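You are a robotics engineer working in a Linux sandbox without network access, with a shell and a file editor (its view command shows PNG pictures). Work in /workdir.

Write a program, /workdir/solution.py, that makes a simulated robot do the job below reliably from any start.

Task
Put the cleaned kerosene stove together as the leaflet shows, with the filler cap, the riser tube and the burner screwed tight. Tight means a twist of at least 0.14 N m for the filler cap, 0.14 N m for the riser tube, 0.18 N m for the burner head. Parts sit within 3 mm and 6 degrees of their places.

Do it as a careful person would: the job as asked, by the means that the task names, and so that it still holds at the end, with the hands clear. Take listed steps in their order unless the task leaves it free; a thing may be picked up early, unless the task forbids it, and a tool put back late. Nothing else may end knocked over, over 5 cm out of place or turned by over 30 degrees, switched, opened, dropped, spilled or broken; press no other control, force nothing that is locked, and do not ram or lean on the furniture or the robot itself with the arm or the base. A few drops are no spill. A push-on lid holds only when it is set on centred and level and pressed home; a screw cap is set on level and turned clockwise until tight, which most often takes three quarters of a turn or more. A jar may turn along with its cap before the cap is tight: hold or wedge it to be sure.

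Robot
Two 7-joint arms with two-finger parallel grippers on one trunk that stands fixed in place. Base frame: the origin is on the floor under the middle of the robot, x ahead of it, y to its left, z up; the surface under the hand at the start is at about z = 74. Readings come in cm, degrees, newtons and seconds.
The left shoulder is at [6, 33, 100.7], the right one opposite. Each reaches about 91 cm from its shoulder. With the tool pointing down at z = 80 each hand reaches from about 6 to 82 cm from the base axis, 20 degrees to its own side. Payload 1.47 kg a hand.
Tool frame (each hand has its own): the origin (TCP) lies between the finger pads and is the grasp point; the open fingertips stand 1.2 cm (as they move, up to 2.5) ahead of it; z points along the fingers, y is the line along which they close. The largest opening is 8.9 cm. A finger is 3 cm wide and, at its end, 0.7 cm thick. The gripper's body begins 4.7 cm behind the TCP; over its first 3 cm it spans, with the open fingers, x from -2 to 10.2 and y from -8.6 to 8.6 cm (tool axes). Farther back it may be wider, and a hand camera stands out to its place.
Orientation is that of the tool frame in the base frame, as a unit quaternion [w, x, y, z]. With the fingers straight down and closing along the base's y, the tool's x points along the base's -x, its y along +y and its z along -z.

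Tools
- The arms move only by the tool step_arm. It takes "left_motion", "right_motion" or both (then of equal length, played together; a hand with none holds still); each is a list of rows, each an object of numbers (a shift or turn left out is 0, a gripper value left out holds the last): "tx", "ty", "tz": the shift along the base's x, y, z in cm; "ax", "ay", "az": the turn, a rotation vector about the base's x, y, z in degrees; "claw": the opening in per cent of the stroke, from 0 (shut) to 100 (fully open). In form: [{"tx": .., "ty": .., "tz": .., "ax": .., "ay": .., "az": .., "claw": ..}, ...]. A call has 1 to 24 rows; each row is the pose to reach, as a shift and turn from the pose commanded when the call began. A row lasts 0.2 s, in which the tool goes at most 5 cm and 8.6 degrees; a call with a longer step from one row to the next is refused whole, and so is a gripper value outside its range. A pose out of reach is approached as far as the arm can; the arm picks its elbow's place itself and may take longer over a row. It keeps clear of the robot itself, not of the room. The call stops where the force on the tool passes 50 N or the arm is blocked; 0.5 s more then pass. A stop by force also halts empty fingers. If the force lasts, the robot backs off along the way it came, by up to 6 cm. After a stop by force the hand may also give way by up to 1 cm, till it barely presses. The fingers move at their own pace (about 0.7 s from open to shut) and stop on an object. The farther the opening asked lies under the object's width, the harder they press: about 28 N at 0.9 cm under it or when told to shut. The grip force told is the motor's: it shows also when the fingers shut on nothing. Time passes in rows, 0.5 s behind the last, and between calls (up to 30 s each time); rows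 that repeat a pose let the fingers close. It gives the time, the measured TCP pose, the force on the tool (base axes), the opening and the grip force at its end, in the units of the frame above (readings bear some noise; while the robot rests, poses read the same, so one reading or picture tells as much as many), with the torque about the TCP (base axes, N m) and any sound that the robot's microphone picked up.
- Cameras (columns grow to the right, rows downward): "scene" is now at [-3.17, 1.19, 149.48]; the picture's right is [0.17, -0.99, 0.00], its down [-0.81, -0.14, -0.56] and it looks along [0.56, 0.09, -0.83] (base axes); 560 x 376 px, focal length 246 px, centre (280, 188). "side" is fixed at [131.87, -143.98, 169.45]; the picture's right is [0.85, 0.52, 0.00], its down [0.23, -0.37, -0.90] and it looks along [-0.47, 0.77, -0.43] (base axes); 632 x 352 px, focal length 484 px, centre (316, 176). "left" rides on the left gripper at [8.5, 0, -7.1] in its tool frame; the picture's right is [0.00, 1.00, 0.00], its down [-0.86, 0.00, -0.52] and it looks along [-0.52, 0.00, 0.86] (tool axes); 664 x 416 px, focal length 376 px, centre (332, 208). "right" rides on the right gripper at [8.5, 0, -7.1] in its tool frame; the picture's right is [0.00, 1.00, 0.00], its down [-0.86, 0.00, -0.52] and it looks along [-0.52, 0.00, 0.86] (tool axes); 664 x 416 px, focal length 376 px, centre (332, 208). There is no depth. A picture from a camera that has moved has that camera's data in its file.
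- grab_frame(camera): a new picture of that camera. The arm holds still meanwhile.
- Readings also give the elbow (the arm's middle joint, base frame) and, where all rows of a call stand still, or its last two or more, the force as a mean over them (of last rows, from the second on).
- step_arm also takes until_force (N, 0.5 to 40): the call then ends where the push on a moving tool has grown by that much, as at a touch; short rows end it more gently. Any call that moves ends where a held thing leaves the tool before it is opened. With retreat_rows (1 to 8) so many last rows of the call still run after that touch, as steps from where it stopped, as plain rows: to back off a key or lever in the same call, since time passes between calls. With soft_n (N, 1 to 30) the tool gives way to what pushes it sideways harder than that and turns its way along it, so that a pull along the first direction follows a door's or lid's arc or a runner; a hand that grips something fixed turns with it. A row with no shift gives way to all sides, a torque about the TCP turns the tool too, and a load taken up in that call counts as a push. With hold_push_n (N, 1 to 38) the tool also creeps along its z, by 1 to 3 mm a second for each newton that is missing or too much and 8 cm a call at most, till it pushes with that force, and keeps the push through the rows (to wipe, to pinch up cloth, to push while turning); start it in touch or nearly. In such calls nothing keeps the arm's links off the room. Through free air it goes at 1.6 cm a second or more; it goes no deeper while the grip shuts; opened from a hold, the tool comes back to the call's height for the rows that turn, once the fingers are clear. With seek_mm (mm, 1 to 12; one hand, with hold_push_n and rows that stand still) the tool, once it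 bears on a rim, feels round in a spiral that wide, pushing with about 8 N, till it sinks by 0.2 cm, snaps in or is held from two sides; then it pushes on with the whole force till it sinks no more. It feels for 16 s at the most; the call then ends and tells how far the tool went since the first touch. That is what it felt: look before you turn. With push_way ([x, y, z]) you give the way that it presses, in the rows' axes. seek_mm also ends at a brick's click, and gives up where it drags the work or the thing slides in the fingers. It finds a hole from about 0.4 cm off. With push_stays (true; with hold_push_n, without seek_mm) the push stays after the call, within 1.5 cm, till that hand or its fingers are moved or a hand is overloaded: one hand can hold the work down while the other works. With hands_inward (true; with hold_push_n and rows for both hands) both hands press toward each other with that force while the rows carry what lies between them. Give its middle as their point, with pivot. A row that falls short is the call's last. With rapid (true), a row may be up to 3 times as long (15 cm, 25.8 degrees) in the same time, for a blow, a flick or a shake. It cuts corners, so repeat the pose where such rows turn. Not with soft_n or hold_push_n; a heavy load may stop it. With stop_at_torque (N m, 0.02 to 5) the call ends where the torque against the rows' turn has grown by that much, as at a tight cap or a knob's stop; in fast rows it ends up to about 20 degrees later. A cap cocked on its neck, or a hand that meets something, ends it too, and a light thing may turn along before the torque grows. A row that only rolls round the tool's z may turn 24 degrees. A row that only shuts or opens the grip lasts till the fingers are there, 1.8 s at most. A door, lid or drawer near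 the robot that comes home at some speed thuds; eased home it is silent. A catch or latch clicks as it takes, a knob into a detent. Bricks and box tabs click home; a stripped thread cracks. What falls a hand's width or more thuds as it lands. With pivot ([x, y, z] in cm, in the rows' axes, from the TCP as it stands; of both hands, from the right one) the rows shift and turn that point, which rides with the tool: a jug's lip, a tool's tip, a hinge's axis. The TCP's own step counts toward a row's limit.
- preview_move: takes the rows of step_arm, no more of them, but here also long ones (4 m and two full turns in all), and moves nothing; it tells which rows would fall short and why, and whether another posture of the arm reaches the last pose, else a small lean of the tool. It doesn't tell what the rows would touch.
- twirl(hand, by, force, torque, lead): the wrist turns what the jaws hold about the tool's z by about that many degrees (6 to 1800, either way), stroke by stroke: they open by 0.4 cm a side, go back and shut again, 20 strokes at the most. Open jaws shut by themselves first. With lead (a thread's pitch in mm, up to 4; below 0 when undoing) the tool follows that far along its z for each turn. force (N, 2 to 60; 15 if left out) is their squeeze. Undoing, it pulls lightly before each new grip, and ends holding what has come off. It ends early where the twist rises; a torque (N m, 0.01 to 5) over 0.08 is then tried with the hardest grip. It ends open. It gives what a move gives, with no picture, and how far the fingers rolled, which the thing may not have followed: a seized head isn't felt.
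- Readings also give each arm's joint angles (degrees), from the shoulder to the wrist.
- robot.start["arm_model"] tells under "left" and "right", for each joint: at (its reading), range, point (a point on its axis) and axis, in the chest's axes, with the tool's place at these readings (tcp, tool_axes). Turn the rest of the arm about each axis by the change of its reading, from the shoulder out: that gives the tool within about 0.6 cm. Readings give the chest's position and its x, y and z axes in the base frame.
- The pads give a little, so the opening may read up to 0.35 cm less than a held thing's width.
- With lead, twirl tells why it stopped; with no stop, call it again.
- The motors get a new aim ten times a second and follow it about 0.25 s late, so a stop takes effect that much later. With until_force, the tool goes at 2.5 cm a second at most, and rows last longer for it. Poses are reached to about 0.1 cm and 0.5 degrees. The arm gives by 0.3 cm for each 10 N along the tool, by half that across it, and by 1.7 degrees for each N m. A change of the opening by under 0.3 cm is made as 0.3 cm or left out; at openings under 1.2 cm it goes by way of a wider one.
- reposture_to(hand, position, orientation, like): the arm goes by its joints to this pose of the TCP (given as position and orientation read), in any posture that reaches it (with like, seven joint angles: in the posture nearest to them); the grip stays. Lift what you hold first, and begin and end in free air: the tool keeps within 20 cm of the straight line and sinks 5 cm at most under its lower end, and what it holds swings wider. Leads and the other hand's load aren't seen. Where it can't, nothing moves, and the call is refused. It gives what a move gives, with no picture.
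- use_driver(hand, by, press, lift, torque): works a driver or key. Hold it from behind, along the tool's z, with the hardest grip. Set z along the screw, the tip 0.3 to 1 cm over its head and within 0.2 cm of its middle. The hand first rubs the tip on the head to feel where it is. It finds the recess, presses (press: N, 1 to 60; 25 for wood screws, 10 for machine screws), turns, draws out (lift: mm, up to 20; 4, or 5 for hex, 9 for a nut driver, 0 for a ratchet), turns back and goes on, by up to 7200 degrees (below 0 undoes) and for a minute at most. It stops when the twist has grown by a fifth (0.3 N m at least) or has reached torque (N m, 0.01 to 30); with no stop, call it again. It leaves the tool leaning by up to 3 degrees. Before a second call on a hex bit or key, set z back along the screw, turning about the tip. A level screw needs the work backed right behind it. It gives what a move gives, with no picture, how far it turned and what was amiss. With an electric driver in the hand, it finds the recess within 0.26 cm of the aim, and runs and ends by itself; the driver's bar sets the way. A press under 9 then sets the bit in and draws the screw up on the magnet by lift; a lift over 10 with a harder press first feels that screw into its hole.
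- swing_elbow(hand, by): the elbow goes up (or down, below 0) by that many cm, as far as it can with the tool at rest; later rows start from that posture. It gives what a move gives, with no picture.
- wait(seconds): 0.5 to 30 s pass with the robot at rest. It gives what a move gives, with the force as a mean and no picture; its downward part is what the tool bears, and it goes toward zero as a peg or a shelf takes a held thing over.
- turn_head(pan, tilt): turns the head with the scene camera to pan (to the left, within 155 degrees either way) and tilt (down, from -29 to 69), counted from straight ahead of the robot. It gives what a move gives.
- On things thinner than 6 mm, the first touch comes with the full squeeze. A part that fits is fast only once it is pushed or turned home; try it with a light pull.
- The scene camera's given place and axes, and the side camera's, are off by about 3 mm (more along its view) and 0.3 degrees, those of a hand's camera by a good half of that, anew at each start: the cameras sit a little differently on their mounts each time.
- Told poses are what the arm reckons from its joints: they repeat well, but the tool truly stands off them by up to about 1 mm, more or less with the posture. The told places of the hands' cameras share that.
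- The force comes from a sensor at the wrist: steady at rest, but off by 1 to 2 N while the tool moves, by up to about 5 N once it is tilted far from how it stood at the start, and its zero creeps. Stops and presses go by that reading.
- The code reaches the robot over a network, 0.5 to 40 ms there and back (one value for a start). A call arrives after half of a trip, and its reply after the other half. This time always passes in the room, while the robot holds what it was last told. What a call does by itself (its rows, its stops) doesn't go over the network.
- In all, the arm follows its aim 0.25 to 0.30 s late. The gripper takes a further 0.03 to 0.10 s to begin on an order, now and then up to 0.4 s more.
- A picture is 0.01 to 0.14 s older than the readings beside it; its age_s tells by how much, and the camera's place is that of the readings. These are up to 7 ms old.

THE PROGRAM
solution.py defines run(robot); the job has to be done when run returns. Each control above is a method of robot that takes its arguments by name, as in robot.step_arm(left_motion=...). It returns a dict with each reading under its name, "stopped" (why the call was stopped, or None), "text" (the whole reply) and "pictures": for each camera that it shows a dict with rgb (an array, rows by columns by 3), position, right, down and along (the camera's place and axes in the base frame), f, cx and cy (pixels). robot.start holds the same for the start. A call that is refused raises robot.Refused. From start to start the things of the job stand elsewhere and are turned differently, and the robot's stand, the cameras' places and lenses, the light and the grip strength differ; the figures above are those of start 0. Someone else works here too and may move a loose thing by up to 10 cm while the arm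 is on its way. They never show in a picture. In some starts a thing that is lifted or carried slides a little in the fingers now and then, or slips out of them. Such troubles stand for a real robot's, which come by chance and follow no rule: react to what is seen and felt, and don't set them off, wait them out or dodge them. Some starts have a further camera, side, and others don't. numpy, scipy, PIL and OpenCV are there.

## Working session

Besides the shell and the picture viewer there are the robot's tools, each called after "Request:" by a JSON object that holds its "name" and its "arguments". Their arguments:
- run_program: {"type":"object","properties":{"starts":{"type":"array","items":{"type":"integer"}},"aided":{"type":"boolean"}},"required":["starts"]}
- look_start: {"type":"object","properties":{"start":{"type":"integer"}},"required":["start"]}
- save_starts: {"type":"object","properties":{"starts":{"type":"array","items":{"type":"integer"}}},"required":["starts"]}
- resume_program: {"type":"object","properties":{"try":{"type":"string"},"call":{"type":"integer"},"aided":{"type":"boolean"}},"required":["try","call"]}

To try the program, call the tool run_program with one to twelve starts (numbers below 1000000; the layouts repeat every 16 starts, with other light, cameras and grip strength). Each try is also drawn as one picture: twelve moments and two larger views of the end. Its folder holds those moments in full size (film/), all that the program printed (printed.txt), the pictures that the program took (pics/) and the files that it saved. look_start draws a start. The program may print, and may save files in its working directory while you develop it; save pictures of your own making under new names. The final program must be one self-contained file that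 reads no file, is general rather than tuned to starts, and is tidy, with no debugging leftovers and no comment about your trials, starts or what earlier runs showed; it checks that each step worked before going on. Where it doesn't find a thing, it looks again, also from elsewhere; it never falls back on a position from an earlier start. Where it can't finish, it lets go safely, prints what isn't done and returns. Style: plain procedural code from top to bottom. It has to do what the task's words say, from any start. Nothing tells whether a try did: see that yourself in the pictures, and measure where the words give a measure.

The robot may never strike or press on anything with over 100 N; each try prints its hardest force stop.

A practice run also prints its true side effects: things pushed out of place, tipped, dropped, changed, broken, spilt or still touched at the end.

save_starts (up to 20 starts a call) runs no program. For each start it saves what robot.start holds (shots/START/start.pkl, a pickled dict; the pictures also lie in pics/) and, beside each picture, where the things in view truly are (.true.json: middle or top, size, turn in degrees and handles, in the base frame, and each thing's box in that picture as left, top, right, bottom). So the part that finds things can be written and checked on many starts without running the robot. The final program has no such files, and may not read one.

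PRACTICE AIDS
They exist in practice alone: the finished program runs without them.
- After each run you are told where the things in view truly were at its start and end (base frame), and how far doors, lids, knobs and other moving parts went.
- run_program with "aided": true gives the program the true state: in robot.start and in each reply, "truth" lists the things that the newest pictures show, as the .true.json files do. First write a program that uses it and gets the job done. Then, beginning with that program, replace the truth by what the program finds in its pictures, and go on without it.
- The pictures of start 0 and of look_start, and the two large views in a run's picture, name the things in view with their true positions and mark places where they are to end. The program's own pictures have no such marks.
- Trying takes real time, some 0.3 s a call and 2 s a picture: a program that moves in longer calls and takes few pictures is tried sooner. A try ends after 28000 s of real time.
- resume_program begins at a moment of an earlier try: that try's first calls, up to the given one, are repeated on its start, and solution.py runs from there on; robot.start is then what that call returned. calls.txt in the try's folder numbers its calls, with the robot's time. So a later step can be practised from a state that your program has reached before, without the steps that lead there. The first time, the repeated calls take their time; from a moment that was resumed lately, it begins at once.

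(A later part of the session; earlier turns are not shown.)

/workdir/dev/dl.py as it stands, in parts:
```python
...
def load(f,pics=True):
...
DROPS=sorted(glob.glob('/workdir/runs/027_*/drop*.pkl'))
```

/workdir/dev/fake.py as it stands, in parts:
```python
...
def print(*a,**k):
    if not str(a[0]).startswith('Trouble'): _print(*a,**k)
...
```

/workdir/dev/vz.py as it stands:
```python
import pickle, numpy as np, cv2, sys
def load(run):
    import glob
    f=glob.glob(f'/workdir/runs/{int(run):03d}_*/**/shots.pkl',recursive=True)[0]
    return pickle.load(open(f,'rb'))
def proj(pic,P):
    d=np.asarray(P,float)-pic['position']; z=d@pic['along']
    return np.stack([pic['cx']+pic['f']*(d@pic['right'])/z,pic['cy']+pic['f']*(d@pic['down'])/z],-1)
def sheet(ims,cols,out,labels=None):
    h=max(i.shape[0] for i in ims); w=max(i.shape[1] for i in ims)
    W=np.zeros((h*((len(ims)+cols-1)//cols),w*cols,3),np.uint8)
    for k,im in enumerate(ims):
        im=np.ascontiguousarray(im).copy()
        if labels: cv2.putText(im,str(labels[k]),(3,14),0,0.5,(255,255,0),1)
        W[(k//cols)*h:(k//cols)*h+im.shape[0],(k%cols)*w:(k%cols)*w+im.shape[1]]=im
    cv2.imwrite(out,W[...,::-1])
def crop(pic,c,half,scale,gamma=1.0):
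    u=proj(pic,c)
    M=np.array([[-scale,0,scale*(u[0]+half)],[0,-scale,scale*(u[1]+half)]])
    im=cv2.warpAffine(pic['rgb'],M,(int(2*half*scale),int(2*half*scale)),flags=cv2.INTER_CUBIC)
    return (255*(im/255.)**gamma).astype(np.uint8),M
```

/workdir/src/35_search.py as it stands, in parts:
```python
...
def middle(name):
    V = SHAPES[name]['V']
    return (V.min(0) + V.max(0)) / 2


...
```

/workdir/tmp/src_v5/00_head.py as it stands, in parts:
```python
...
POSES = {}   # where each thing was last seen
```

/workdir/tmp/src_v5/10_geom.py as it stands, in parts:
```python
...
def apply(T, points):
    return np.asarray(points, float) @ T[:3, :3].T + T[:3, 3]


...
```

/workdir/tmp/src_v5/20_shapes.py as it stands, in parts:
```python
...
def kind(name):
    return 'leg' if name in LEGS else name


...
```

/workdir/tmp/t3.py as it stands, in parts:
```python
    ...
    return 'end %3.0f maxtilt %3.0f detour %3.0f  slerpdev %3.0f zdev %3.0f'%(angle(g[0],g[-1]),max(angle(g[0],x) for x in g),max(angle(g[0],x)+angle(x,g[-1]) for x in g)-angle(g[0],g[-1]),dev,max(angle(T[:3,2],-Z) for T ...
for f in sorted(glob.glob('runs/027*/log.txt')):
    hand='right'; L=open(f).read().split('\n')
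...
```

```bash
cd /workdir && cat src/70_mount.py src/80_run.py; cat dev/dbg.py dev/drop.py dev/dl.py tmp/t6.py
```

```text
# ------------------------------------------------------------------ mounting

ORDER = ('filler cap', 'pump plunger', 'riser tube', 'spirit cup', 'burner head', 'flame ring', 'flame cap', *LEGS, 'pan ring')
RISER = CENTRE_NECK @ shift(0, 0, 0.05)
BURNER = RISER @ shift(0, 0, 3.68)
# For each part: its place in the tank's frame, how far above that it first meets what takes it,
# and how far above that it comes to rest when it is only set on.
SEATS = {'filler cap': (FILLER_NECK, 1.0, 0.52), 'pump plunger': (PUMP_MOUTH @ shift(0, 0, -3.96), 3.96, 0),
         'riser tube': (RISER, 0.95, 0.48), 'spirit cup': (RISER @ shift(0, 0, 3.4), 1.29, 0),
         'burner head': (BURNER, 1.01, 0.42), 'flame ring': (BURNER @ shift(0, 0, 3.48), 1.4, 0),
         'flame cap': (BURNER @ shift(0, 0, 4.2), 0.7, 0), 'pan ring': (shift(0, 0, 19.22), 1.41, 0),
         **{name: (place @ shift(0, 0, -3.5), 3.5, 0) for name, place in zip(LEGS, SOCKETS)}}
TWISTS = {'filler cap': 0.14, 'riser tube': 0.14, 'burner head': 0.18}
PITCH = 0.15


def seat(name):
    return POSES['tank'] @ SEATS[name][0]


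def rest_on_seat(name):
    return seat(name) @ shift(0, 0, SEATS[name][2])


def lookout(hand, name, P, rolls):
    """A tool pose that holds the load above P, turned by one of the rolls, with the seat in view; None if there is none."""
    entry, rest = SEATS[name][1:]
    hover = entry - rest + np.clip(0.8 + 1.6 * np.abs(SHAPES[kind(name)]['V'][:, 1]).max(), slack(name) + 1, 5.5)
    tree = cKDTree(obstacles(hand))
    for ahead, back in ((0, 0), (0, 3), (4, 6), (-4, 6), (8, 9), (-8, 9)):
        for roll in rolls:
            T = carry_to(hand, P @ turn(Z, roll) @ shift(0, 0, hover)) @ shift(ahead, 0, -back)
            x, y, depth = apply(np.linalg.inv(T @ STATE[hand]['mount']) @ seat(name), [0, 0, entry])
            if abs(x) < 0.7 * depth and abs(y) < 0.42 * depth and room_at(hand, T, gap(hand), tree) > 0.9 and not mishaps(hand, T):
                q = posture(hand, T)
                if q is not None and arm_clearance(hand, q, tree) > 1:
                    return T
    return None


def aim(hand, name):
    """Hovers over the seat and looks at it and the load from two sides. Returns the pose at which the load will rest."""
    for _ in range(3):
        engage(hand)
        ways, views = ways_to_put(hand, rest_on_seat(name)), []
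        for rolls in ((70, -70, 45, -45, 25, -25), (0,)) if ways else ():
            T = lookout(hand, name, ways[0], rolls)
            if T is not None:
                go(hand, T)
                views.append(look(hand))
                if in_hand(hand, views[-1]) < 0.22:
                    raise Trouble('the %s is not seen in the fingers' % name)
        if not views:
            raise Trouble('the %s cannot be brought to its place as it is held' % name)
        place = np.linalg.inv(POSES['tank']) @ ways[0]
        if find_stove(views):
            return POSES['tank'] @ place
        seek_stove()
    raise Trouble('the place of the %s was not found' % name)


def put(hand, name):
    """Sets the load onto its seat and lets go."""
    goal = aim(hand, name)
    insert(hand, goal, SEATS[name][1] - SEATS[name][2])
    POSES[name] = goal
    STATE['mounted'].append(name)


def inspect(name, views):
    """Checks by sight that a part sits straight and centred on its seat. Returns how high above it."""
    place = np.linalg.inv(POSES['tank']) @ POSES[name]
    if not find_stove(views, name):
        seek_stove()
        raise Trouble('the stove has been moved')
    expected = POSES['tank'] @ place
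    POSES[name], support = refit(name, expected, views)
    off = np.linalg.inv(seat(name)) @ POSES[name]
    askew = angle(off[:3, 2], Z) if name in PROFILES else distance(off, np.eye(4))[1]
    log('CHECK', name, round(support, 2), off[:3, 3], round(askew, 1))
    centred = np.linalg.norm(off[:2, 3]) < (0.2 if name == 'pan ring' else 0.32)
    raised = off[2, 3] - SEATS[name][2]
    if support < 0.25 or not centred or raised > 0.3 or askew > (5.5 if raised > 0 else 9):
        STATE['mounted'].remove(name)
        raise Trouble('the %s does not sit in its place' % name)
    if name in PROFILES:
        POSES[name] = expected
    return off[2, 3]


def holds(hand, tree):
    """The ways to hold the tank by a leg's socket or by the empty pump tube, as (ease, tool pose, width)."""
    ways = []
    for roll in (0, 180):
        for lean in (5, 15, 25, 35, 50, 65):
            tip = shift(0.6 - 1.544 * np.cos(np.radians(lean)), 0, -1.7) @ turn(Y, -lean) @ turn(X, 180) @ turn(Z, roll)
            ways += [(place @ tip @ shift(0, 0, -fingertip(1.2)), 1.2) for place in SOCKETS]
    if 'pump plunger' not in STATE['mounted']:
        ways += [(PUMP_MOUTH @ grasp('tank', (2.14, -0.9, 0.7, ()), lean, roll), 2.14)
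                 for lean in (-40, 0, 40) for roll in range(0, 360, 45)]
    ways = [(ease(hand, POSES['tank'] @ T, (width + 1.8, width + 0.5), tree), POSES['tank'] @ T, width) for T, width in ways]
    return [way for way in ways if way[0] is not None]


def plan_turning(name):
    """Chooses the hand that turns a part, its first grasp, how far it can turn, and how the other hand holds the tank."""
    grip, tree, plans = GRIPS[name][0], cKDTree(things(name)), []
    turned = [grasp(name, grip, 0, -roll) for roll in range(0, 360, 15)]
    for hand in HANDS:
        merits = [ease(hand, seat(name) @ G, (grip[0] + 0.9, grip[0]), tree) for G in turned]
        usable = [(k, seat(name) @ G, posture(hand, seat(name) @ G)) for k, G in enumerate(turned) if merits[k] is not None]
        for merit, hold, width in holds(other(hand), tree):
            arm, scores = cKDTree(arm_points(other(hand), posture(other(hand), hold), width + 1.8)), np.full(len(turned), -9.0)
            for k, T, q in usable:
                room = min(arm_clearance(hand, q, arm), *(clearance(shift(0, 0, up) @ T, grip[0] + 2, arm.data) for up in (0, 6, 14)))
                scores[k] = merits[k] + 0.1 * min(room, 3) if room > 1.2 else -9
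            for steps in (12, 10, 8, 6, 4):
                least = np.min([np.roll(scores, -k) for k in range(steps + 1)], 0)
                plans.append((merit + least.max() + steps / 20, hand, turned[np.argmax(least)], 15 * steps, hold, width))
    best = max(plans, key=lambda plan: plan[0], default=[-9])
    if best[0] < -5:
        raise Trouble('the tank cannot be held while the %s is turned' % name)
    log('turning', round(best[0], 2), best[1], round(heading((seat(name) @ best[2])[:3, 0])), best[3], best[4][:3, 3], best[4][:3, 2], best[5])
    return best[1:]


def hold_tank(hand, T, width):
    """Shuts the hand on the tank at T, after a look at the tank from close by."""
    engage(hand)
    own = np.linalg.inv(POSES['tank']) @ T
    go(hand, T @ shift(0, 0, -5), width + 4)
    if not find_stove([look(hand)]):
        raise Trouble('the tank is no longer where it was seen')
    T = POSES['tank'] @ own
    move(hand, T @ shift(0, 0, -3), opening=width + 1.8)
    STATE[hand]['holds tank'] = True
    move(hand, T, 1.0, until_force=4)
    set_gap(hand, width - 0.9)
    if abs(gap(hand) - width) > 0.4:
        raise Trouble('the fingers missed the tank')


def release_tank(hand):
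    set_gap(hand, gap(hand) + 1.8)
    move(hand, tool(hand) @ shift(0, 0, -5))
    STATE[hand]['holds tank'] = False


def twist(hand):
    return reading(hand, 'wrist_torque')[2]


def roll(hand, degrees, pace, **options):
    """Rolls the tool about its own z at pace degrees a row; clockwise from above. Returns why it was stopped, or None."""
    shares = np.linspace(0, 1, int(abs(degrees) / pace) + 2)[1:]
    return play(hand, [row(spin=tool(hand)[:3, 2] * degrees * share) for share in shares], **options)['stopped']


def stroke(hand, span, pace, wanted):
    """Turns what the jaws hold clockwise by span, or till it resists with the wanted twist.

    Returns how far it went and the twist that it met.
    """
    start, zero, felt = tool(hand), twist(hand), [0.0]
    resisted = roll(hand, span, pace, stop_at_torque=0.1)
    while resisted and distance(start, tool(hand))[1] < span + 5 and np.mean(felt[-2:]) < wanted and felt[-1] < 1.15 * wanted:
        play(hand, [row(spin=(0, 0, -2))] * 2)
        felt.append(twist(hand) - zero)
        resisted = len(felt) < 20 and max(felt[-3:]) > 0.05
    log('   twist', np.array(felt[1:]))
    return distance(start, tool(hand))[1], max(np.mean(felt[-2:]), felt[-1] / 1.15)


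def tighten(name):
    """Screws a part that sits on its stud tight, stroke by stroke, while the other hand holds the tank."""
    hand, G, span, *hold = plan_turning(name)
    width, wanted, views, met = GRIPS[name][0][0], 1.4 * TWISTS[name], [], [0]
    hold_tank(other(hand), *hold)
    for aside in (-min(span, 90), 0):
        go(hand, seat(name) @ shift(0, 0, 6) @ turn(Z, aside) @ G, width + 2)
        views.append(look(hand))
    inspect(name, views)
    height = (np.linalg.inv(seat(name)) @ POSES[name])[2, 3]
    move(hand, seat(name) @ shift(0, 0, height + 2) @ G, opening=width + 0.9)
    while height > -0.5 and len(met) < 30 and met[-1] < wanted and sum(felt > 1.1 * TWISTS[name] for felt in met) < 3:
        move(hand, seat(name) @ shift(0, 0, max(height, 0)) @ G)
        set_gap(hand, width - 1)
        if abs(gap(hand) - width) > 0.4:
            break
        free = height - PITCH * span / 360 > SEATS[name][2] - 0.36
        turned, felt = stroke(hand, span if free else min(span, 135), 20 if free else 6, wanted)
        height, met = height - PITCH * turned / 360, met + [felt]
        POSES[name] = seat(name) @ shift(0, 0, max(height, 0))
        set_gap(hand, width + 0.9)
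        if felt < wanted:
            roll(hand, -turned, 22)
    set_gap(hand, width + 0.9)
    move(hand, shift(0, 0, 6) @ tool(hand))
    engage(other(hand))
    release_tank(other(hand))
    log('tightened', name, np.array(met), 'height', round(height, 2))
    if max(met) < 1.1 * TWISTS[name]:
        raise Trouble('the %s is not tight' % name)
    POSES[name] = seat(name)


def pick_up(name):
    """Finds a part and takes it so that it can be put in its place, if need be after setting it down anew."""
    for _ in range(3):
        sight(name)
        plan, place = route(name, rest_on_seat(name))
        log('plan', plan['hand'], round(plan['merit'], 2), plan['width'], round(plan['opening'], 1), 'tilt', round(angle((plan['pose'] @ plan['grasp'])[:3, 2], -Z)), 'lean', grasps(name)[plan['number']][0], place is not None)
        take(name, plan)
        if place is None:
            return plan['hand']
        lay_down(plan['hand'], [place] + places_to_lay(name))
    raise Trouble('the %s could not be turned the right way up' % name)


def mount(name):
    """Takes a part, from wherever it is, to its place on the stove, fixes it there and checks it."""
    if name not in STATE['mounted']:
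        put(next((hand for hand in HANDS if STATE[hand]['load'] == name), None) or pick_up(name), name)
        checkpoint('put ' + name)
    if name in TWISTS:
        tighten(name)
    if inspect(name, look_at(name)) > 0.3:
        raise Trouble('the %s is not home' % name)
    checkpoint('done ' + name)
# ------------------------------------------------------------------- the job


def free_hands():
    """Lays down what the hands hold and lets go of the tank."""
    for hand in HANDS:
        if STATE[hand]['holds tank']:
            park(other(hand))
            release_tank(hand)
        if STATE[hand]['load']:
            lay_down(hand, places_to_lay(STATE[hand]['load']))


def persist(step, *arguments, tries=7):
    """Does a step, again and again if there is trouble. Returns the last trouble, or None once it has worked."""
    for attempt in range(tries):
        try:
            if attempt % 3 == 0 or any(STATE[hand]['holds tank'] for hand in HANDS):
                free_hands()
            step(*arguments)
            return None
        except (Trouble, STATE['robot'].Refused) as trouble:
            print('Trouble: %s.' % trouble)
            log('TROUBLE', trouble)
            last = trouble
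    return last


def clear_hands():
    for hand in HANDS:
        park(hand)


def run(robot):
    STATE.update(robot=robot, now=robot.start, clutter=NOTHING, surveys=0, mounted=[], taken=set(), fallen={}, lost=set(), tried=Counter(), engaged='right')
    for hand in HANDS:
        STATE[hand] = {'bias': np.eye(4), 'mount': TOLD_MOUNT[hand], 'sent': told_pose(hand), 'missed': [],
                       'load': None, 'holds tank': False}
    for hand in HANDS:
        move(hand, shift(0, 0, max(0, 108 - tool(hand)[2, 3])) @ tool(hand))
    left = list(ORDER)
    trouble = persist(survey, tries=4)
    checkpoint('surveyed')
    while left and not trouble:
        trouble = persist(mount, left[0])
        if not trouble:
            left.pop(0)
    persist(clear_hands, tries=3)
    print('Not done: %s.' % ', '.join(left) if left else 'The stove is put together.')
# ---- development only: checkpoints, logging and overlays
import pickle, os, glob, time
np.set_printoptions(precision=2, suppress=True, linewidth=200)
DBG = {'calls': 0, 'views': [], 'n': 0, 'log': open('log.txt', 'w')}
def log(*a): print(*a, file=DBG['log'], flush=True)
def note(name, merit):
    log('  seen', name, round(float(merit), 2), apply(POSES[name], middle(kind(name))).round(2), 'tilt', round(angle(POSES[name][:3, 2], Z), 1), round(heading(POSES[name][:3, 0]), 1) if name not in PROFILES else '')
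def _flush():
    for k, v in DBG['views']:
        keep = {a: b for a, b in v.items() if isinstance(a, str) and a not in ('hiders', 'fresh', 'cues')}
        keep['rgb'] = cv2.imencode('.png', np.clip(v['rgb'] + .5, 0, 255).astype(np.uint8))[1]
        poses = dict(POSES)
        for h in HANDS:
            if STATE[h]['load'] and h == v['hand']: poses[STATE[h]['load']] = v['tool'] @ STATE[h]['grip']
        pickle.dump((keep, poses, v.get('load')), open('v%03d.pkl' % k, 'wb'))
    DBG['views'] = []
_call, _look = call, look
def call(control, **a):
    _flush()
    DBG['calls'] += 1
    try:
        return _call(control, **a)
    except STATE['robot'].Refused as e:
        DBG['calls'] -= 1; log('   REFUSED', control, str(e)[:150])
        if control == 'reposture_to':
            h = a['hand']; s = told_pose(h); R = Rotation.from_quat(np.roll(a['orientation'], -1)).as_matrix()
            why = STATE['robot'].preview_move(**{h + '_motion': [row(a['position'] - s[:3, 3], rotvec(R @ s[:3, :3].T))]})['text']
            log('      from', reading(h, 'joint angles').round(), 'to', np.round(a['like']), np.round(a['position'], 1), R[:, 2], why[:260])
        control = None; raise
    finally:
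        if control:
            r = STATE['now']
            h = a.get('hand') or ('left' if 'left_motion' in a else 'right')
            opts = {k: v for k, v in a.items() if k not in ('hand', 'left_motion', 'right_motion', 'position', 'orientation', 'like', 'push_way')}
            log('%d %s %s %s p%s f%s m%s g%.2f/%.0f %s' % (DBG['calls'], control[:4], h[0], opts or '', reading(h, 'position'), reading(h, 'force').round(1), reading(h, 'wrist_torque'), gap(h), reading(h, 'grasp_force'), (r['stopped'] or '')[:90]), *([reading(h, 'joint angles').round(), 'asked', np.round(a['like'])] if 'like' in a and np.abs(reading(h, 'joint angles') - a['like']).max() > 15 else []))
            if 'seek_mm' in a or 'sound' in r['text'] or 'heard' in r['text']: log('     TEXT', [l for l in r['text'].split('\n') if not l.startswith(('left_', 'right_', 'chest', 'head', 'time'))])
def look(hand):
    _flush()
    v = _look(hand); DBG['calls'] += 1; v['gap'] = gap(hand); v['load'] = STATE[hand]['load']
    DBG['views'].append((DBG['calls'], v)); log(DBG['calls'], 'look', hand)
    return v
def checkpoint(label):
    _flush()
    log('== checkpoint', label, 'call', DBG['calls'], 't', STATE['now']['time_s'], time.strftime('%H:%M:%S'))
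    pickle.dump(({k: v for k, v in STATE.items() if k not in ('robot', 'now', 'overview')}, POSES, DBG['calls'], {k: STATE['robot'].start[k] for k in ('arm_model', 'chest position')}), open('cp_%s.pkl' % label.replace(' ', '_'), 'wb'))
def begin(robot, cp):
    STATE.update(robot=robot, now=robot.start)
    s, p, DBG['calls'], st = pickle.load(open(glob.glob('/workdir/runs/' + cp)[0], 'rb'))
    STATE.update(s); POSES.update(p)
    for k in st: robot.start.setdefault(k, st[k])
_run = run
def run(robot):
    try: _run(robot)
    finally: _flush()
_roll = roll
def roll(hand, degrees, pace, **o):
    try: return _roll(hand, degrees, pace, **o)
    except STATE['robot'].Refused: return _roll(hand, degrees, 8.4, **o)
# ---- development only: lets parts fall on purpose, to try the recovery
import random
DROP = {}
TRUE_NAME = lambda n: 'stove leg' if n in LEGS else n
def _fall(hand, phase):
    name = STATE[hand]['load']
    if not name or DROP.get(name) != phase: return
    DROP[name] = None
    STATE['fallen'][name] = POSES[name], tool(hand) @ STATE[hand]['grip']; STATE['lost'].add(name); STATE[hand]['load'] = None
    log('DROP', name, phase, apply(STATE['fallen'][name][1], middle(kind(name))))
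    play(hand, [row(opening=gap(hand) + 1.6)] * 7)
    raise Trouble('the %s slipped out of the fingers' % name)
_take, _jump, _in_hand, _lower, _locate, _look2 = take, jump, in_hand, lower, locate, look
def take(name, plan):
    _take(name, plan); _fall(plan['hand'], 'lift')
def jump(hand, T, q):
    if DROP.get(STATE[hand]['load']) == 'carry' and distance(tool(hand), T)[0] > 8:
        q0 = reading(hand, 'joint angles'); m = q0 + (q - q0) * random.uniform(0.3, 0.85)
        if _jump(hand, forward(hand, m)[0], m): _fall(hand, 'carry')
    return _jump(hand, T, q)
def in_hand(hand, view):
    s = _in_hand(hand, view)
    if random.random() < 0.6: _fall(hand, 'hover')
    return s
def lower(hand, goal, force):
    _fall(hand, 'hover'); _fall(hand, 'carry')
    return _lower(hand, goal, force)
TRUTH = {}
class _Spy:
    def __init__(s, r): s.r = r
    def __getattr__(s, k): return getattr(s.r, k)
    def grab_frame(s, **a):
        r = s.r.grab_frame(**a)
        for t in r.get('truth') or []:
            TRUTH[t['name'], tuple(np.round(np.array(t['centre']) / 1.5)) if t['name'] == 'stove leg' else 0] = t
        return r
_recover = recover
def recover(name):
    TRUTH.clear(); _recover(name)
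def _pack(v):
    d = {a: b for a, b in v.items() if isinstance(a, str) and a not in ('hiders', 'fresh', 'cues')}
    d['rgb'] = cv2.imencode('.png', np.clip(v['rgb'] + .5, 0, 255).astype(np.uint8))[1]
    return d
def locate(name, views, source, spot):
    pickle.dump({'name': name, 'views': [_pack(v) for v in views], 'before': [_pack(v) for v in STATE['overview']], 'source': source, 'spot': spot,
                 'poses': dict(POSES), 'truth': list(TRUTH.values()), 'fallen': STATE['fallen'][name],
                 'state': {k: v for k, v in STATE.items() if k not in ('robot', 'now', 'overview')},
                 'start': {k: STATE['robot'].start[k] for k in ('arm_model', 'chest position')}}, open('drop%04d.pkl' % DBG['calls'], 'wb'))
    T = _locate(name, views, source, spot); c = apply(T, middle(kind(name)))
    known = [centre_of(l) for l in LEGS if l != name]
    ts = [t for t in TRUTH.values() if t['name'] == TRUE_NAME(name) and (name not in LEGS or min(np.linalg.norm(k - t['centre']) for k in known) > 1)]
    log('LOCATED', name, c, round(angle(T[:3, 2], Z)), 'true', [(t['centre'], t['tilt'], round(float(np.linalg.norm(c - t['centre'])), 1)) for t in ts])
    return T
NEEDS = {'spirit cup': ['riser tube'], 'burner head': ['riser tube'], 'flame ring': ['burner head'], 'flame cap': ['burner head'], 'pan ring': list(LEGS)}
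_persist, _run2 = persist, run
def persist(step, *a, tries=7):
    if step is not mount: return _persist(step, *a, tries=tries)
    if any(n not in STATE['mounted'] for n in NEEDS.get(a[0], [])): log('SKIPPED', a[0]); return None
    try: t = _persist(step, *a, tries=5)
    except Exception:
        import traceback; log(traceback.format_exc()); t = 'crash'
    if t: log('FAILED', a[0], t); _persist(free_hands, tries=2)
    return None
def run(robot):
    random.seed(str(robot.start['left_position']) + str(robot.start['pictures']['left']['rgb'].sum()))
    for name in ORDER:
        if random.random() < {'pan ring': 1, 'riser tube': 0.4, 'burner head': 0.5}.get(name, 0.6):
            DROP[name] = random.choice(['lift', 'carry', 'hover', 'hover'])
    log('DROPS', DROP)
    _run2(_Spy(robot))
exec(open('/workdir/dev/data.py').read())
def log(*a): pass
def note(*a): pass
def unpack(v):
    v=dict(v); v['rgb']=cv2.imdecode(v['rgb'],1).astype(np.float32); v['cues']={}; v['fresh']=np.ones_like(v['rgb'][...,0])
    v['hiders']=[(finger_shape(v['gap']),v['tool']),(knuckle_shape(v['gap']),v['tool'])]; return v
class R_: pass
def load(f,pics=True):
    d=pickle.load(open(glob.glob('/workdir/runs/'+f)[0] if f[0]!='/' else f,'rb'))
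    POSES.clear(); POSES.update(d['poses']); STATE.update(d['state']); r=R_(); r.start=d['start']; STATE['robot']=r
    name=d['name']; known=[centre_of(l) for l in LEGS if l!=name]
    ts=[t for t in d['truth'] if t['name']==('stove leg' if name in LEGS else name)]
    if name in LEGS: ts=sorted(ts,key=lambda t:-min(np.linalg.norm(k-t['centre']) for k in known))
    d['true']=ts[0] if ts else None
    if not pics: return d
    V=[unpack(v) for v in d['views']]; B=[unpack(v) for v in d['before']]; STATE['overview']=B
    return d,V,B
DROPS=sorted(glob.glob('/workdir/runs/027_*/drop*.pkl'))
exec(open('/workdir/dev/dl.py').read())
for k in sys.argv[1:]:
    d,V,B=load('027_start%s/drop%s.pkl'%tuple(k.split(':'))); name=d['name']; t=d['true']; G=[]; t0=time.time()
    def log(*a): G.append(a)
    found=locate(name,V[:2]+[changes(v,b) for v,b in zip(V[2:],B)],d['source'],centre_of(name))
    pickle.dump(found,open('tmp/loc_%s.pkl'%k,'wb'))
    E=[(m,np.linalg.norm(g[2]-t['centre']),angle(T[:3,2],Z),g[1],g[4],g[5]) for (T,m),g in zip(found,G)]; E.sort(reverse=True)
    f=lambda e:'%.2f(%.2f %.2f) e%.1f t%.0f %s'%(e[0],e[4],e[5],e[1],e[2],'FT'[1-e[3]])
    print(k,name[:9].ljust(9),'t%d'%t['tilt'],'|',f(E[0]),'| flat',*[f(e) for e in E if e[3]][:1],'| wrong',*[f(e) for e in E if e[1]>1][:1],'%.0fs'%(time.time()-t0),flush=True)
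```

```bash
cd /workdir && ls runs | tr '\n' ' ' | head -c 3000; echo; for f in runs/0[12]*/log.txt; do case $f in runs/027*) continue;; esac; grep -H "TROUBLE" $f | sed 's#runs/##; s#/log.txt##'; done | head -80; cat dev/data.py
```

```text
002_start11 003_start0 004_start0 005_start2 007_start2 008_start11 009_start0 009_start10 009_start11 009_start2 010_start1 010_start12 010_start13 010_start14 010_start15 010_start3 010_start4 010_start5 010_start6 010_start7 010_start8 010_start9 011_start2 012_start2 013_start2 014_start2 015_start2 016_start0 016_start11 016_start12 016_start2 017_start11 017_start13 017_start2 017_start8 018_start2 019_start2 020_start2 021_start0 021_start11 021_start2 021_start5 021_start7 021_start8 022_start10 022_start11 022_start12 022_start2 022_start7 022_start8 023_start16 023_start19 023_start25 023_start27 023_start29 023_start31 024_start10 024_start2 024_start7 025_start17 025_start20 025_start21 025_start22 025_start30 025_start35 025_start41 025_start47 026_start47 027_start48 027_start49 027_start50 027_start52 027_start53 027_start55 027_start56 027_start61 028_start48 029_start48 
016_start0:TROUBLE the left hand has no clear way
016_start0:TROUBLE the left hand has no clear way
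016_start0:TROUBLE the left hand has no clear way
016_start0:TROUBLE the left hand has no clear way
016_start0:TROUBLE the left hand has no clear way
016_start0:TROUBLE the left hand has no clear way
016_start0:TROUBLE the left hand has no clear way
016_start11:TROUBLE the burner head is no longer where it was seen
016_start11:TROUBLE there is no way to take the burner head
016_start11:TROUBLE there is no way to take the burner head
016_start11:TROUBLE there is no way to take the burner head
016_start11:TROUBLE there is no way to take the burner head
016_start11:TROUBLE there is no way to take the burner head
016_start11:TROUBLE there is no way to take the burner head
016_start12:TROUBLE the flame ring is no longer where it was seen
016_start12:TROUBLE the flame ring is no longer where it was seen
016_start12:TROUBLE the flame ring is no longer where it was seen
016_start12:TROUBLE the flame ring is no longer where it was seen
016_start12:TROUBLE the flame ring is no longer where it was seen
016_start12:TROUBLE the flame ring is no longer where it was seen
016_start12:TROUBLE the flame ring is no longer where it was seen
016_start2:TROUBLE there is no way to take the flame cap
016_start2:TROUBLE there is no way to take the flame cap
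016_start2:TROUBLE there is no way to take the flame cap
016_start2:TROUBLE there is no way to take the flame cap
016_start2:TROUBLE there is no way to take the flame cap
016_start2:TROUBLE there is no way to take the flame cap
016_start2:TROUBLE there is no way to take the flame cap
017_start11:TROUBLE the pump plunger slipped out of the fingers
017_start11:TROUBLE the place of the pump plunger was not found
017_start11:TROUBLE the place of the pump plunger was not found
017_start11:TROUBLE the pump plunger slipped out of the fingers
017_start11:TROUBLE the left hand has no clear way
017_start11:TROUBLE the pump plunger cannot be brought to its place as it is held
017_start11:TROUBLE the place of the pump plunger was not found
017_start13:TROUBLE the burner head was not found
017_start13:TROUBLE the burner head was not found
017_start13:TROUBLE the burner head was not found
017_start13:TROUBLE the burner head was not found
017_start13:TROUBLE the burner head was not found
017_start13:TROUBLE the burner head was not found
017_start13:TROUBLE the burner head was not found
017_start2:TROUBLE the first leg does not sit in its place
017_start2:TROUBLE the first leg was not found
017_start2:TROUBLE the first leg was not found
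017_start2:TROUBLE there is no way to take the first leg
017_start2:TROUBLE the tank and the rack were not both found
017_start2:TROUBLE the first leg was not found
017_start2:TROUBLE the tank and the rack were not both found
017_start8:TROUBLE the flame ring does not sit in its place
017_start8:TROUBLE the first leg did not go onto its seat
017_start8:TROUBLE the left hand met something on its way
017_start8:TROUBLE there is no place to lay the first leg down
017_start8:TROUBLE the left hand met something on its way
017_start8:TROUBLE there is no place to lay the first leg down
017_start8:TROUBLE the left hand met something on its way
017_start8:TROUBLE there is no place to lay the first leg down
017_start8:TROUBLE there is no place to lay the first leg down
021_start0:TROUBLE the first leg did not go onto its seat
021_start0:TROUBLE the first leg did not go onto its seat
021_start0:TROUBLE there is no place to lay the first leg down
021_start11:TROUBLE the first leg did not go onto its seat
021_start11:TROUBLE the first leg did not go onto its seat
021_start11:TROUBLE there is no place to lay the first leg down
021_start2:TROUBLE the first leg did not go onto its seat
021_start2:TROUBLE the first leg does not sit in its place
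021_start5:TROUBLE the second leg did not go onto its seat
021_start5:TROUBLE the second leg did not go onto its seat
021_start5:TROUBLE there is no place to lay the second leg down
021_start7:TROUBLE the first leg did not go onto its seat
021_start7:TROUBLE the first leg does not sit in its place
021_start8:TROUBLE the first leg did not go onto its seat
021_start8:TROUBLE the first leg did not go onto its seat
021_start8:TROUBLE there is no place to lay the first leg down
023_start16:TROUBLE the fingers missed the spirit cup
023_start19:TROUBLE the filler cap is no longer where it was seen
023_start19:TROUBLE the right hand met something on its way
023_start19:TROUBLE the right hand met something on its way
023_start19:TROUBLE the right hand met something on its way
023_start19:TROUBLE the right hand met something on its way
import sys; sys.path.insert(0,'/workdir/dev')
import numpy as np, cv2, pickle, glob, json, time
from vz import sheet
np.set_printoptions(precision=2,suppress=True,linewidth=170)
for f in sorted(glob.glob('/workdir/src/*.py')): exec(compile(open(f).read(),f,'exec'))
def survey_views(s):
    f=sorted(glob.glob(f'/workdir/runs/009_start{s}/views.pkl')+glob.glob(f'/workdir/runs/010_start{s}/views.pkl'))[0]
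    V=pickle.load(open(f,'rb'))
    if isinstance(V,tuple): V=V[0]
    for v in V: v['rgb']=v['rgb'].astype(np.float32); v['cues']={}; v['fresh']=np.ones_like(v['rgb'][...,0])
    return V
def true_things(s):
    th={}
    for f in sorted(glob.glob(f'/workdir/shots/{s%16}/pics/*.true.json')):
        for t in json.load(open(f))['things']: th[(t['name'],tuple(t['centre']))]=t
    return list(th.values())
def overlay(view,items,c=None,half=None,scale=3,gamma=0.7,spacing=3):
    pts=[outline({**view,'hiders':view['hiders']+[o for o in items if o[1] is not T and len(o[0]['V'])>100 and view.get('mutual')]},s,T,spacing) for s,T in items]
    allp=np.vstack([p[1] for p in pts]+[np.zeros((0,2))])
    if len(allp)==0: allp=np.array([[332,208.]])
    if c is None: c=(allp.min(0)+allp.max(0))/2
    if half is None: half=(allp.max(0)-allp.min(0))/2+10
    half=np.ones(2)*half
    if scale>20: scale=scale/(2*half.max())
    M=np.array([[scale,0,scale*(half[0]-c[0])],[0,scale,scale*(half[1]-c[1])]])
    im=cv2.warpAffine(view['rgb'].astype(np.float32),M,(int(2*half[0]*scale),int(2*half[1]*scale)),flags=cv2.INTER_CUBIC)
    im=(255*(np.clip(im,0,255)/255.)**gamma).astype(np.uint8)
    for own,u,n,con in pts:
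        for q,cc in zip(u@M[:,:2].T+M[:,2],con):
            cv2.circle(im,(int(q[0]*16),int(q[1]*16)),12,(0,255,0) if cc else (255,0,255),-1,cv2.LINE_AA,4)
    return im
```

```bash
cd /workdir && for f in runs/02[3-6]*/log.txt; do grep -H "TROUBLE" $f | sed 's#runs/##; s#/log.txt##' | uniq -c; done | head -60; cat dev/fake.py | head -80
```

```text
      1 023_start16:TROUBLE the fingers missed the spirit cup
      1 023_start19:TROUBLE the filler cap is no longer where it was seen
      6 023_start19:TROUBLE the right hand met something on its way
      7 023_start25:TROUBLE the right hand met something on its way
      3 023_start29:TROUBLE the right hand has no clear way
      1 023_start29:TROUBLE the flame ring is no longer where it was seen
      7 023_start31:TROUBLE the right hand has no clear way
      1 025_start20:TROUBLE the flame ring does not sit in its place
      2 025_start22:TROUBLE the left hand did not get through
      1 025_start22:TROUBLE the pan ring does not sit in its place
      1 025_start22:TROUBLE the pan ring slipped out of the fingers
      2 025_start30:TROUBLE the right hand did not get through
      1 025_start41:TROUBLE the stove has been moved
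      1 025_start41:TROUBLE the right hand did not get through
      2 025_start47:TROUBLE the right hand did not get through
# kinematic stand-in for the robot: tests planning and travel, with perfect perception
exec(open('/workdir/dev/data.py').read())
import traceback, os
OUT=[]; VERB=os.environ.get('VERB')
def log(*a):
    if a[0] in ('TROUBLE',): OUT.append('\n   !! '+str(a[1]))
    if a[0]=='plan' and (a[2]<0.2 or a[-1] or VERB): OUT.append(f"[{CUR[0][:7]} {a[1][0]} m{a[2]} w{a[3]} t{a[6]} L{a[8]}{' VIA'*a[9]}]")
    if a[0]=='turning': OUT.append(f"<{a[2][0]}{a[4]}>")
def note(*a): pass
def checkpoint(*a): pass
CUR=['']
class Fake:
    class Refused(Exception): pass
    def __init__(s,st):
        s.start=st; s.q={h:np.array(st[h+'_joint angles'],float) for h in HANDS}; s.g={h:8.89 for h in HANDS}; s.w={h:0 for h in HANDS}; s.t=0; s.n=0; s.low={}
    def reply(s,stopped=None):
        r={'stopped':stopped,'text':'','time_s':s.t}; s.n+=1
        for h in HANDS:
            T=forward(h,s.q[h])[0]
            r.update({h+'_position':T[:3,3],h+'_orientation':np.roll(Rotation.from_matrix(T[:3,:3]).as_quat(),1),h+'_finger_gap':s.g[h],h+'_joint angles':s.q[h].copy(),h+'_force':np.zeros(3),h+'_wrist_torque':np.zeros(3)})
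        return r
    def step_arm(s,left_motion=None,right_motion=None,**o):
        h='left' if left_motion else 'right'; rows=left_motion or right_motion; T0=forward(h,s.q[h])[0]; s.t+=.5+.2*len(rows)
        assert len(rows)<=24
        for r in rows:
            T=frame(Rotation.from_rotvec([r['ax'],r['ay'],r['az']],degrees=True).as_matrix()@T0[:3,:3],T0[:3,3]+[r['tx'],r['ty'],r['tz']])
            q=inverse(h,T,s.q[h],0,0)
            if q is None: OUT.append(f'\n   ~~ row falls short {CUR[0]} {h} {T[:3,3].round()} {s.q[h].round()} '+' '.join(f.name for f in traceback.extract_stack()[-6:-3])); break
            s.q[h]=q
            if 'claw' in r: s.g[h]=max(r['claw']*STROKE/100,min(s.w[h],s.g[h]))
        if 'until_force' not in o and 'stop_at_torque' not in o and 'tank' in POSES:
            ot=arm_points(other(h),s.q[other(h)],s.g[other(h)])
            c=min(clearance(shift(0,0,50)@forward(h,s.q[h])[0],s.g[h],ot+50*Z)+1,arm_clearance(h,s.q[h],cKDTree(ot))+1)
            if c<1.1: OUT.append(f'\n   ~~ arms close {c:.1f} {CUR[0]} {h} {forward(h,s.q[h])[0][:3,3].round()} {forward(other(h),s.q[other(h)])[0][:3,3].round()} hand {clearance(forward(h,s.q[h])[0],s.g[h],ot):.1f} '+' '.join(f.name for f in traceback.extract_stack()[-8:-4]))
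        return s.reply()
    def preview_move(s,**a): return {'text':''}
    def reposture_to(s,hand,position,orientation,like):
        P=np.array([forward(hand,s.q[hand]+(np.array(like)-s.q[hand])*t)[0][:3,3] for t in np.linspace(0,1,25)])
        if cKDTree(np.linspace(P[0],P[-1],50)).query(P)[0].max()>20 or min(P[0,2],P[-1,2])-P[:,2].min()>5: OUT.append('\n  ~~ corridor')
        if like[3]>165: OUT.append(f'(q4 {like[3]:.0f} {CUR[0][:6]})')
        s.t+=1+np.abs(np.array(like)-s.q[hand]).max()/60; s.q[hand]=np.array(like); return s.reply()
def look(hand): return {'hiders':[],'T':tool(hand),'hand':hand,'tool':tool(hand)}
def in_hand(*a): return 1
def find_stove(*a): return True
def refit(name,T,views): return T,1
def polish(name,T,*a): return T,1
def candidates(name,views,spots): return [(POSES[CUR[0]],1)]
def among(name,views): return views
def survey():
    for h in HANDS: overview(h)
_take,_hold,_stroke,_letgo=take,hold_tank,stroke,let_go
def take(name,plan): STATE['robot'].w[plan['hand']]=plan['width']; _take(name,plan)
def hold_tank(hand,T,w): STATE['robot'].w[hand]=w; STATE['robot'].w[other(hand)]=GRIPS[CUR[0]][0][0]; _hold(hand,T,w)
def stroke(hand,span,pace,wanted):
    t,f=_stroke(hand,span,pace,wanted); return t,0.3*((np.linalg.inv(seat(CUR[0]))@POSES[CUR[0]])[2,3]<0.1)
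def let_go(hand):
    n=STATE[hand]['load']; move(hand,shift(0,0,.5)@tool(hand)); _letgo(hand)
_mount=mount
def mount(name): CUR[0]=name; _mount(name)
def trial(s,change=None,order=None):
    global ORDER
    P,c,st=pickle.load(open(f'/workdir/tmp/scene{s}.pkl','rb'))
    POSES.clear(); POSES.update(P); OUT.clear(); r=Fake(st); t0=time.time()
    STATE.update(robot=r,clutter=np.r_[c,NOTHING],surveys=0,mounted=[],taken=set(),fallen={},lost=set(),tried=Counter(),engaged='right'); STATE['now']=r.reply()
    for h in HANDS: STATE[h]={'bias':np.eye(4),'mount':TOLD_MOUNT[h],'sent':told_pose(h),'missed':[],'load':None,'holds tank':False}
    for h in HANDS: move(h,shift(0,0,max(0,108-tool(h)[2,3]))@tool(h))
    if not order: survey()
    for name in ORDER:
        if order and name not in order:
            if ORDER.index(name)>ORDER.index(order[-1]): break
            POSES[name]=seat(name); STATE['mounted'].append(name); continue
        if change: change(name)
        if persist(mount,name,tries=3): OUT.append('\n   FAILED '+name); r.q={h:posture(h,PARKED[h]) for h in HANDS}; STATE['now']=r.reply(); [STATE[h].update({'load':None,'holds tank':False}) for h in HANDS]; POSES[name]=seat(name); STATE['mounted']=list(ORDER[:ORDER.index(name)+1])
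    persist(clear_hands)
    return f'{s}: sim {r.t:.0f}s {r.n} calls cpu {time.time()-t0:.0f}s '+' '.join(OUT)
_go=go
def go(hand,T,opening=None):
    try: _go(hand,T,opening)
    except Trouble as e:
        tree=cKDTree(obstacles(hand))
```

```bash
cd /workdir && cat > tmp/t7.py <<'E'
exec(open('/workdir/dev/dl.py').read())
for f in DROPS:
    d=load(f,False); t=d['true']
    if t is None: print(f[-26:],d['name'],'none'); continue
    src,left=d['fallen']
    print(f[-22:-4],d['name'][:10].ljust(10),'left',apply(left,middle(kind(d['name']))).round(0),'-> true',np.round(t['centre'],1),'tilt',t['tilt'],'tank',POSES['tank'][:2,3].round(0))
E
OMP_NUM_THREADS=1 python3 tmp/t7.py
```

```text
7_start48/drop0068 filler cap left [ 38. -21.  82.] -> true [ 38.5 -20.6  75.6] tilt 0 tank [49. 12.]
7_start48/drop0208 pump plung left [62. 12. 89.] -> true [64.  13.3 75.1] tilt 88 tank [49. 12.]
7_start48/drop0390 spirit cup left [49. 12. 93.] -> true [49.2 11.9 86.4] tilt 0 tank [49. 12.]
7_start48/drop0599 first leg  left [55. 19. 94.] -> true [66.7 18.1 74.2] tilt 90 tank [49. 12.]
7_start48/drop0664 second leg left [42. 20. 96.] -> true [47.9 24.  74.8] tilt 86 tank [49. 12.]
7_start48/drop0795 third leg  left [52.  4. 94.] -> true [43.4  1.1 74.2] tilt 90 tank [49. 12.]
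7_start49/drop0068 filler cap left [ 50. -12.  85.] -> true [ 48.7 -11.1  75.4] tilt 87 tank [43.  2.]
7_start49/drop0228 pump plung left [33. 33. 84.] -> true [29.4 34.7 75.1] tilt 88 tank [43.  2.]
7_start49/drop0273 pump plung left [28. 29. 82.] -> true [-2.8 19.6  5.7] tilt 88 tank [43.  2.]
7_start49/drop0448 spirit cup left [ 34. -26.  81.] -> true [ 34.4 -26.3  75.4] tilt 0 tank [43.  2.]
7_start49/drop0513 burner hea left [ 33. -14.  83.] -> true [ 33.6 -14.4  77.2] tilt 0 tank [43.  2.]
7_start49/drop0643 flame ring left [ 42. -18.  81.] -> true [ 42.  -17.5  75.7] tilt 0 tank [43.  2.]
7_start49/drop0856 pan ring   left [ 43.   2. 101.] -> true [42.6  1.6 93.8] tilt 0 tank [43.  2.]
7_start50/drop0279 spirit cup left [ 34. -20.  81.] -> true [ 33.5 -20.   75.4] tilt 0 tank [48.  9.]
7_start50/drop0432 flame ring left [47.  2. 94.] -> true [ 39.9 -23.3  75.7] tilt 180 tank [48.  9.]
7_start50/drop0631 first leg  left [48. 31. 90.] -> true [48.8 30.7 84.3] tilt 2 tank [48.  9.]
7_start50/drop0739 third leg  left [38. 30. 90.] -> true [48.8 30.8 84.3] tilt 3 tank [48.  9.]
7_start52/drop0163 pump plung left [31. 16. 89.] -> true [24.6 -6.7  3.3] tilt 137 tank [44. 15.]
7_start52/drop0198 pump plung left [31. 16. 89.] -> true [24.8 -6.3  3.2] tilt 134 tank [44. 15.]
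7_start52/drop0232 pump plung left [31. 16. 89.] -> true [24.8 -6.1  3.2] tilt 134 tank [44. 15.]
7_start52/drop0266 pump plung left [31. 16. 89.] -> true [24.8 -6.   3.2] tilt 134 tank [44. 15.]
7_start52/drop0300 pump plung left [31. 16. 89.] -> true [24.8 -5.8  3.2] tilt 134 tank [44. 15.]
7_start52/drop0334 pump plung left [31. 16. 89.] -> true [24.8 -5.7  3.2] tilt 134 tank [44. 15.]
7_start52/drop0368 pump plung left [31. 16. 89.] -> true [24.8 -5.5  3.2] tilt 134 tank [44. 15.]
7_start52/drop0402 pump plung left [31. 16. 89.] -> true [24.8 -5.4  3.2] tilt 134 tank [44. 15.]
7_start52/drop0436 pump plung left [31. 16. 89.] -> true [24.8 -5.2  3.2] tilt 134 tank [44. 15.]
7_start52/drop0470 pump plung left [31. 16. 89.] -> true [24.8 -5.1  3.2] tilt 134 tank [44. 15.]
7_start52/drop0503 pump plung left [31. 16. 89.] -> true [24.8 -5.   3.2] tilt 134 tank [44. 15.]
7_start52/drop0537 pump plung left [31. 16. 89.] -> true [24.8 -4.9  3.2] tilt 134 tank [44. 15.]
7_start52/drop0570 pump plung left [31. 16. 89.] -> true [24.8 -4.8  3.2] tilt 134 tank [44. 15.]
7_start52/drop0604 pump plung left [31. 16. 89.] -> true [24.8 -4.7  3.2] tilt 134 tank [44. 15.]
7_start52/drop0638 pump plung left [31. 16. 89.] -> true [24.8 -4.6  3.2] tilt 134 tank [44. 15.]
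7_start52/drop0671 pump plung left [31. 16. 89.] -> true [24.8 -4.5  3.2] tilt 134 tank [44. 15.]
7_start52/drop0816 spirit cup left [44. 15. 93.] -> true [44.3 15.1 86.4] tilt 0 tank [44. 15.]
7_start52/drop0881 burner hea left [29. -2. 83.] -> true [29.  -2.4 77.2] tilt 0 tank [44. 15.]
7_start52/drop1036 flame cap  left [44. 15. 96.] -> true [44.3 15.1 91.4] tilt 0 tank [44. 15.]
7_start52/drop1070 flame cap  left [44. 15. 96.] -> true [44.3 15.1 91.4] tilt 0 tank [44. 15.]
7_start52/drop1145 first leg  left [45. 35. 90.] -> true [45.4 34.9 84.3] tilt 3 tank [44. 15.]
7_start52/drop1224 second leg left [40. 35. 90.] -> true [45.4 34.9 84.3] tilt 3 tank [44. 15.]
7_start52/drop1318 third leg  left [41. 22. 94.] -> true [55.8 31.5 74.2] tilt 90 tank [44. 15.]
7_start53/drop0070 filler cap left [56. 10. 86.] -> true [57.5 -6.6 75.6] tilt 0 tank [52. 13.]
7_start53/drop0134 pump plung left [40.  8. 89.] -> true [40.5 23.5 75.1] tilt 88 tank [52. 13.]
7_start53/drop0520 second leg left [60. 15. 94.] -> true [60.7  7.1 74.7] tilt 78 tank [52. 13.]
7_start53/drop0597 third leg  left [45. 19. 93.] -> true [52.3 25.1 74.2] tilt 90 tank [51. 13.]
7_start55/drop0070 filler cap left [63. -9. 86.] -> true [ 63.9 -16.3  75.6] tilt 0 tank [58. 13.]
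7_start55/drop0209 pump plung left [62.  0. 89.] -> true [66.6 -0.3 75.3] tilt 93 tank [58. 13.]
7_start55/drop0338 riser tube left [58. 13. 89.] -> true [58.3 12.8 85.2] tilt 0 tank [58. 13.]
7_start55/drop0372 riser tube left [58. 13. 89.] -> true [58.3 12.8 85.2] tilt 0 tank [58. 13.]
7_start55/drop0543 spirit cup left [ 46. -23.  81.] -> true [ 45.6 -23.6  75.4] tilt 0 tank [57. 13.]
7_start55/drop0613 burner hea left [57. 13. 94.] -> true [44.4 18.7 76.1] tilt 66 tank [57. 13.]
7_start55/drop0751 flame ring left [57. 13. 97.] -> true [57.5 13.4 90.5] tilt 0 tank [57. 14.]
7_start55/drop0846 first leg  left [59. 35. 90.] -> true [59.2 35.6 84.3] tilt 3 tank [57. 13.]
7_start55/drop0878 first leg  left [59. 35. 90.] -> true [59.2 35.6 84.3] tilt 3 tank [57. 13.]
7_start55/drop0910 first leg  left [59. 35. 90.] -> true [59.2 35.6 84.3] tilt 3 tank [57. 13.]
7_start56/drop0180 riser tube left [ 33. -23.  83.] -> true [ 33.5 -23.5  77.1] tilt 0 tank [48. 14.]
7_start56/drop0316 spirit cup left [47. 14. 93.] -> true [47.6 14.2 86.4] tilt 0 tank [48. 14.]
7_start56/drop0542 first leg  left [ 44.  28. 100.] -> true [44.9 35.4 77.7] tilt 107 tank [47. 14.]
7_start56/drop0660 second leg left [54. 23. 98.] -> true [62.7 20.4 74.7] tilt 78 tank [47. 14.]
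7_start61/drop0283 spirit cup left [ 28. -24.  82.] -> true [ 27.4 -24.1  75.4] tilt 0 tank [45.  1.]
7_start61/drop0357 burner hea left [30. -4. 82.] -> true [31.9 -4.7 76.5] tilt 180 tank [45.  1.]
7_start61/drop0556 flame ring left [41. -9. 92.] -> true [ 50.3 -23.   76.4] tilt 163 tank [45.  1.]
7_start61/drop0630 flame cap  left [45.  1. 96.] -> true [45.1  1.2 91.4] tilt 0 tank [45.  1.]
7_start61/drop0706 first leg  left [ 33.  12. 104.] -> true [29.  17.  74.8] tilt 86 tank [45.  1.]
```

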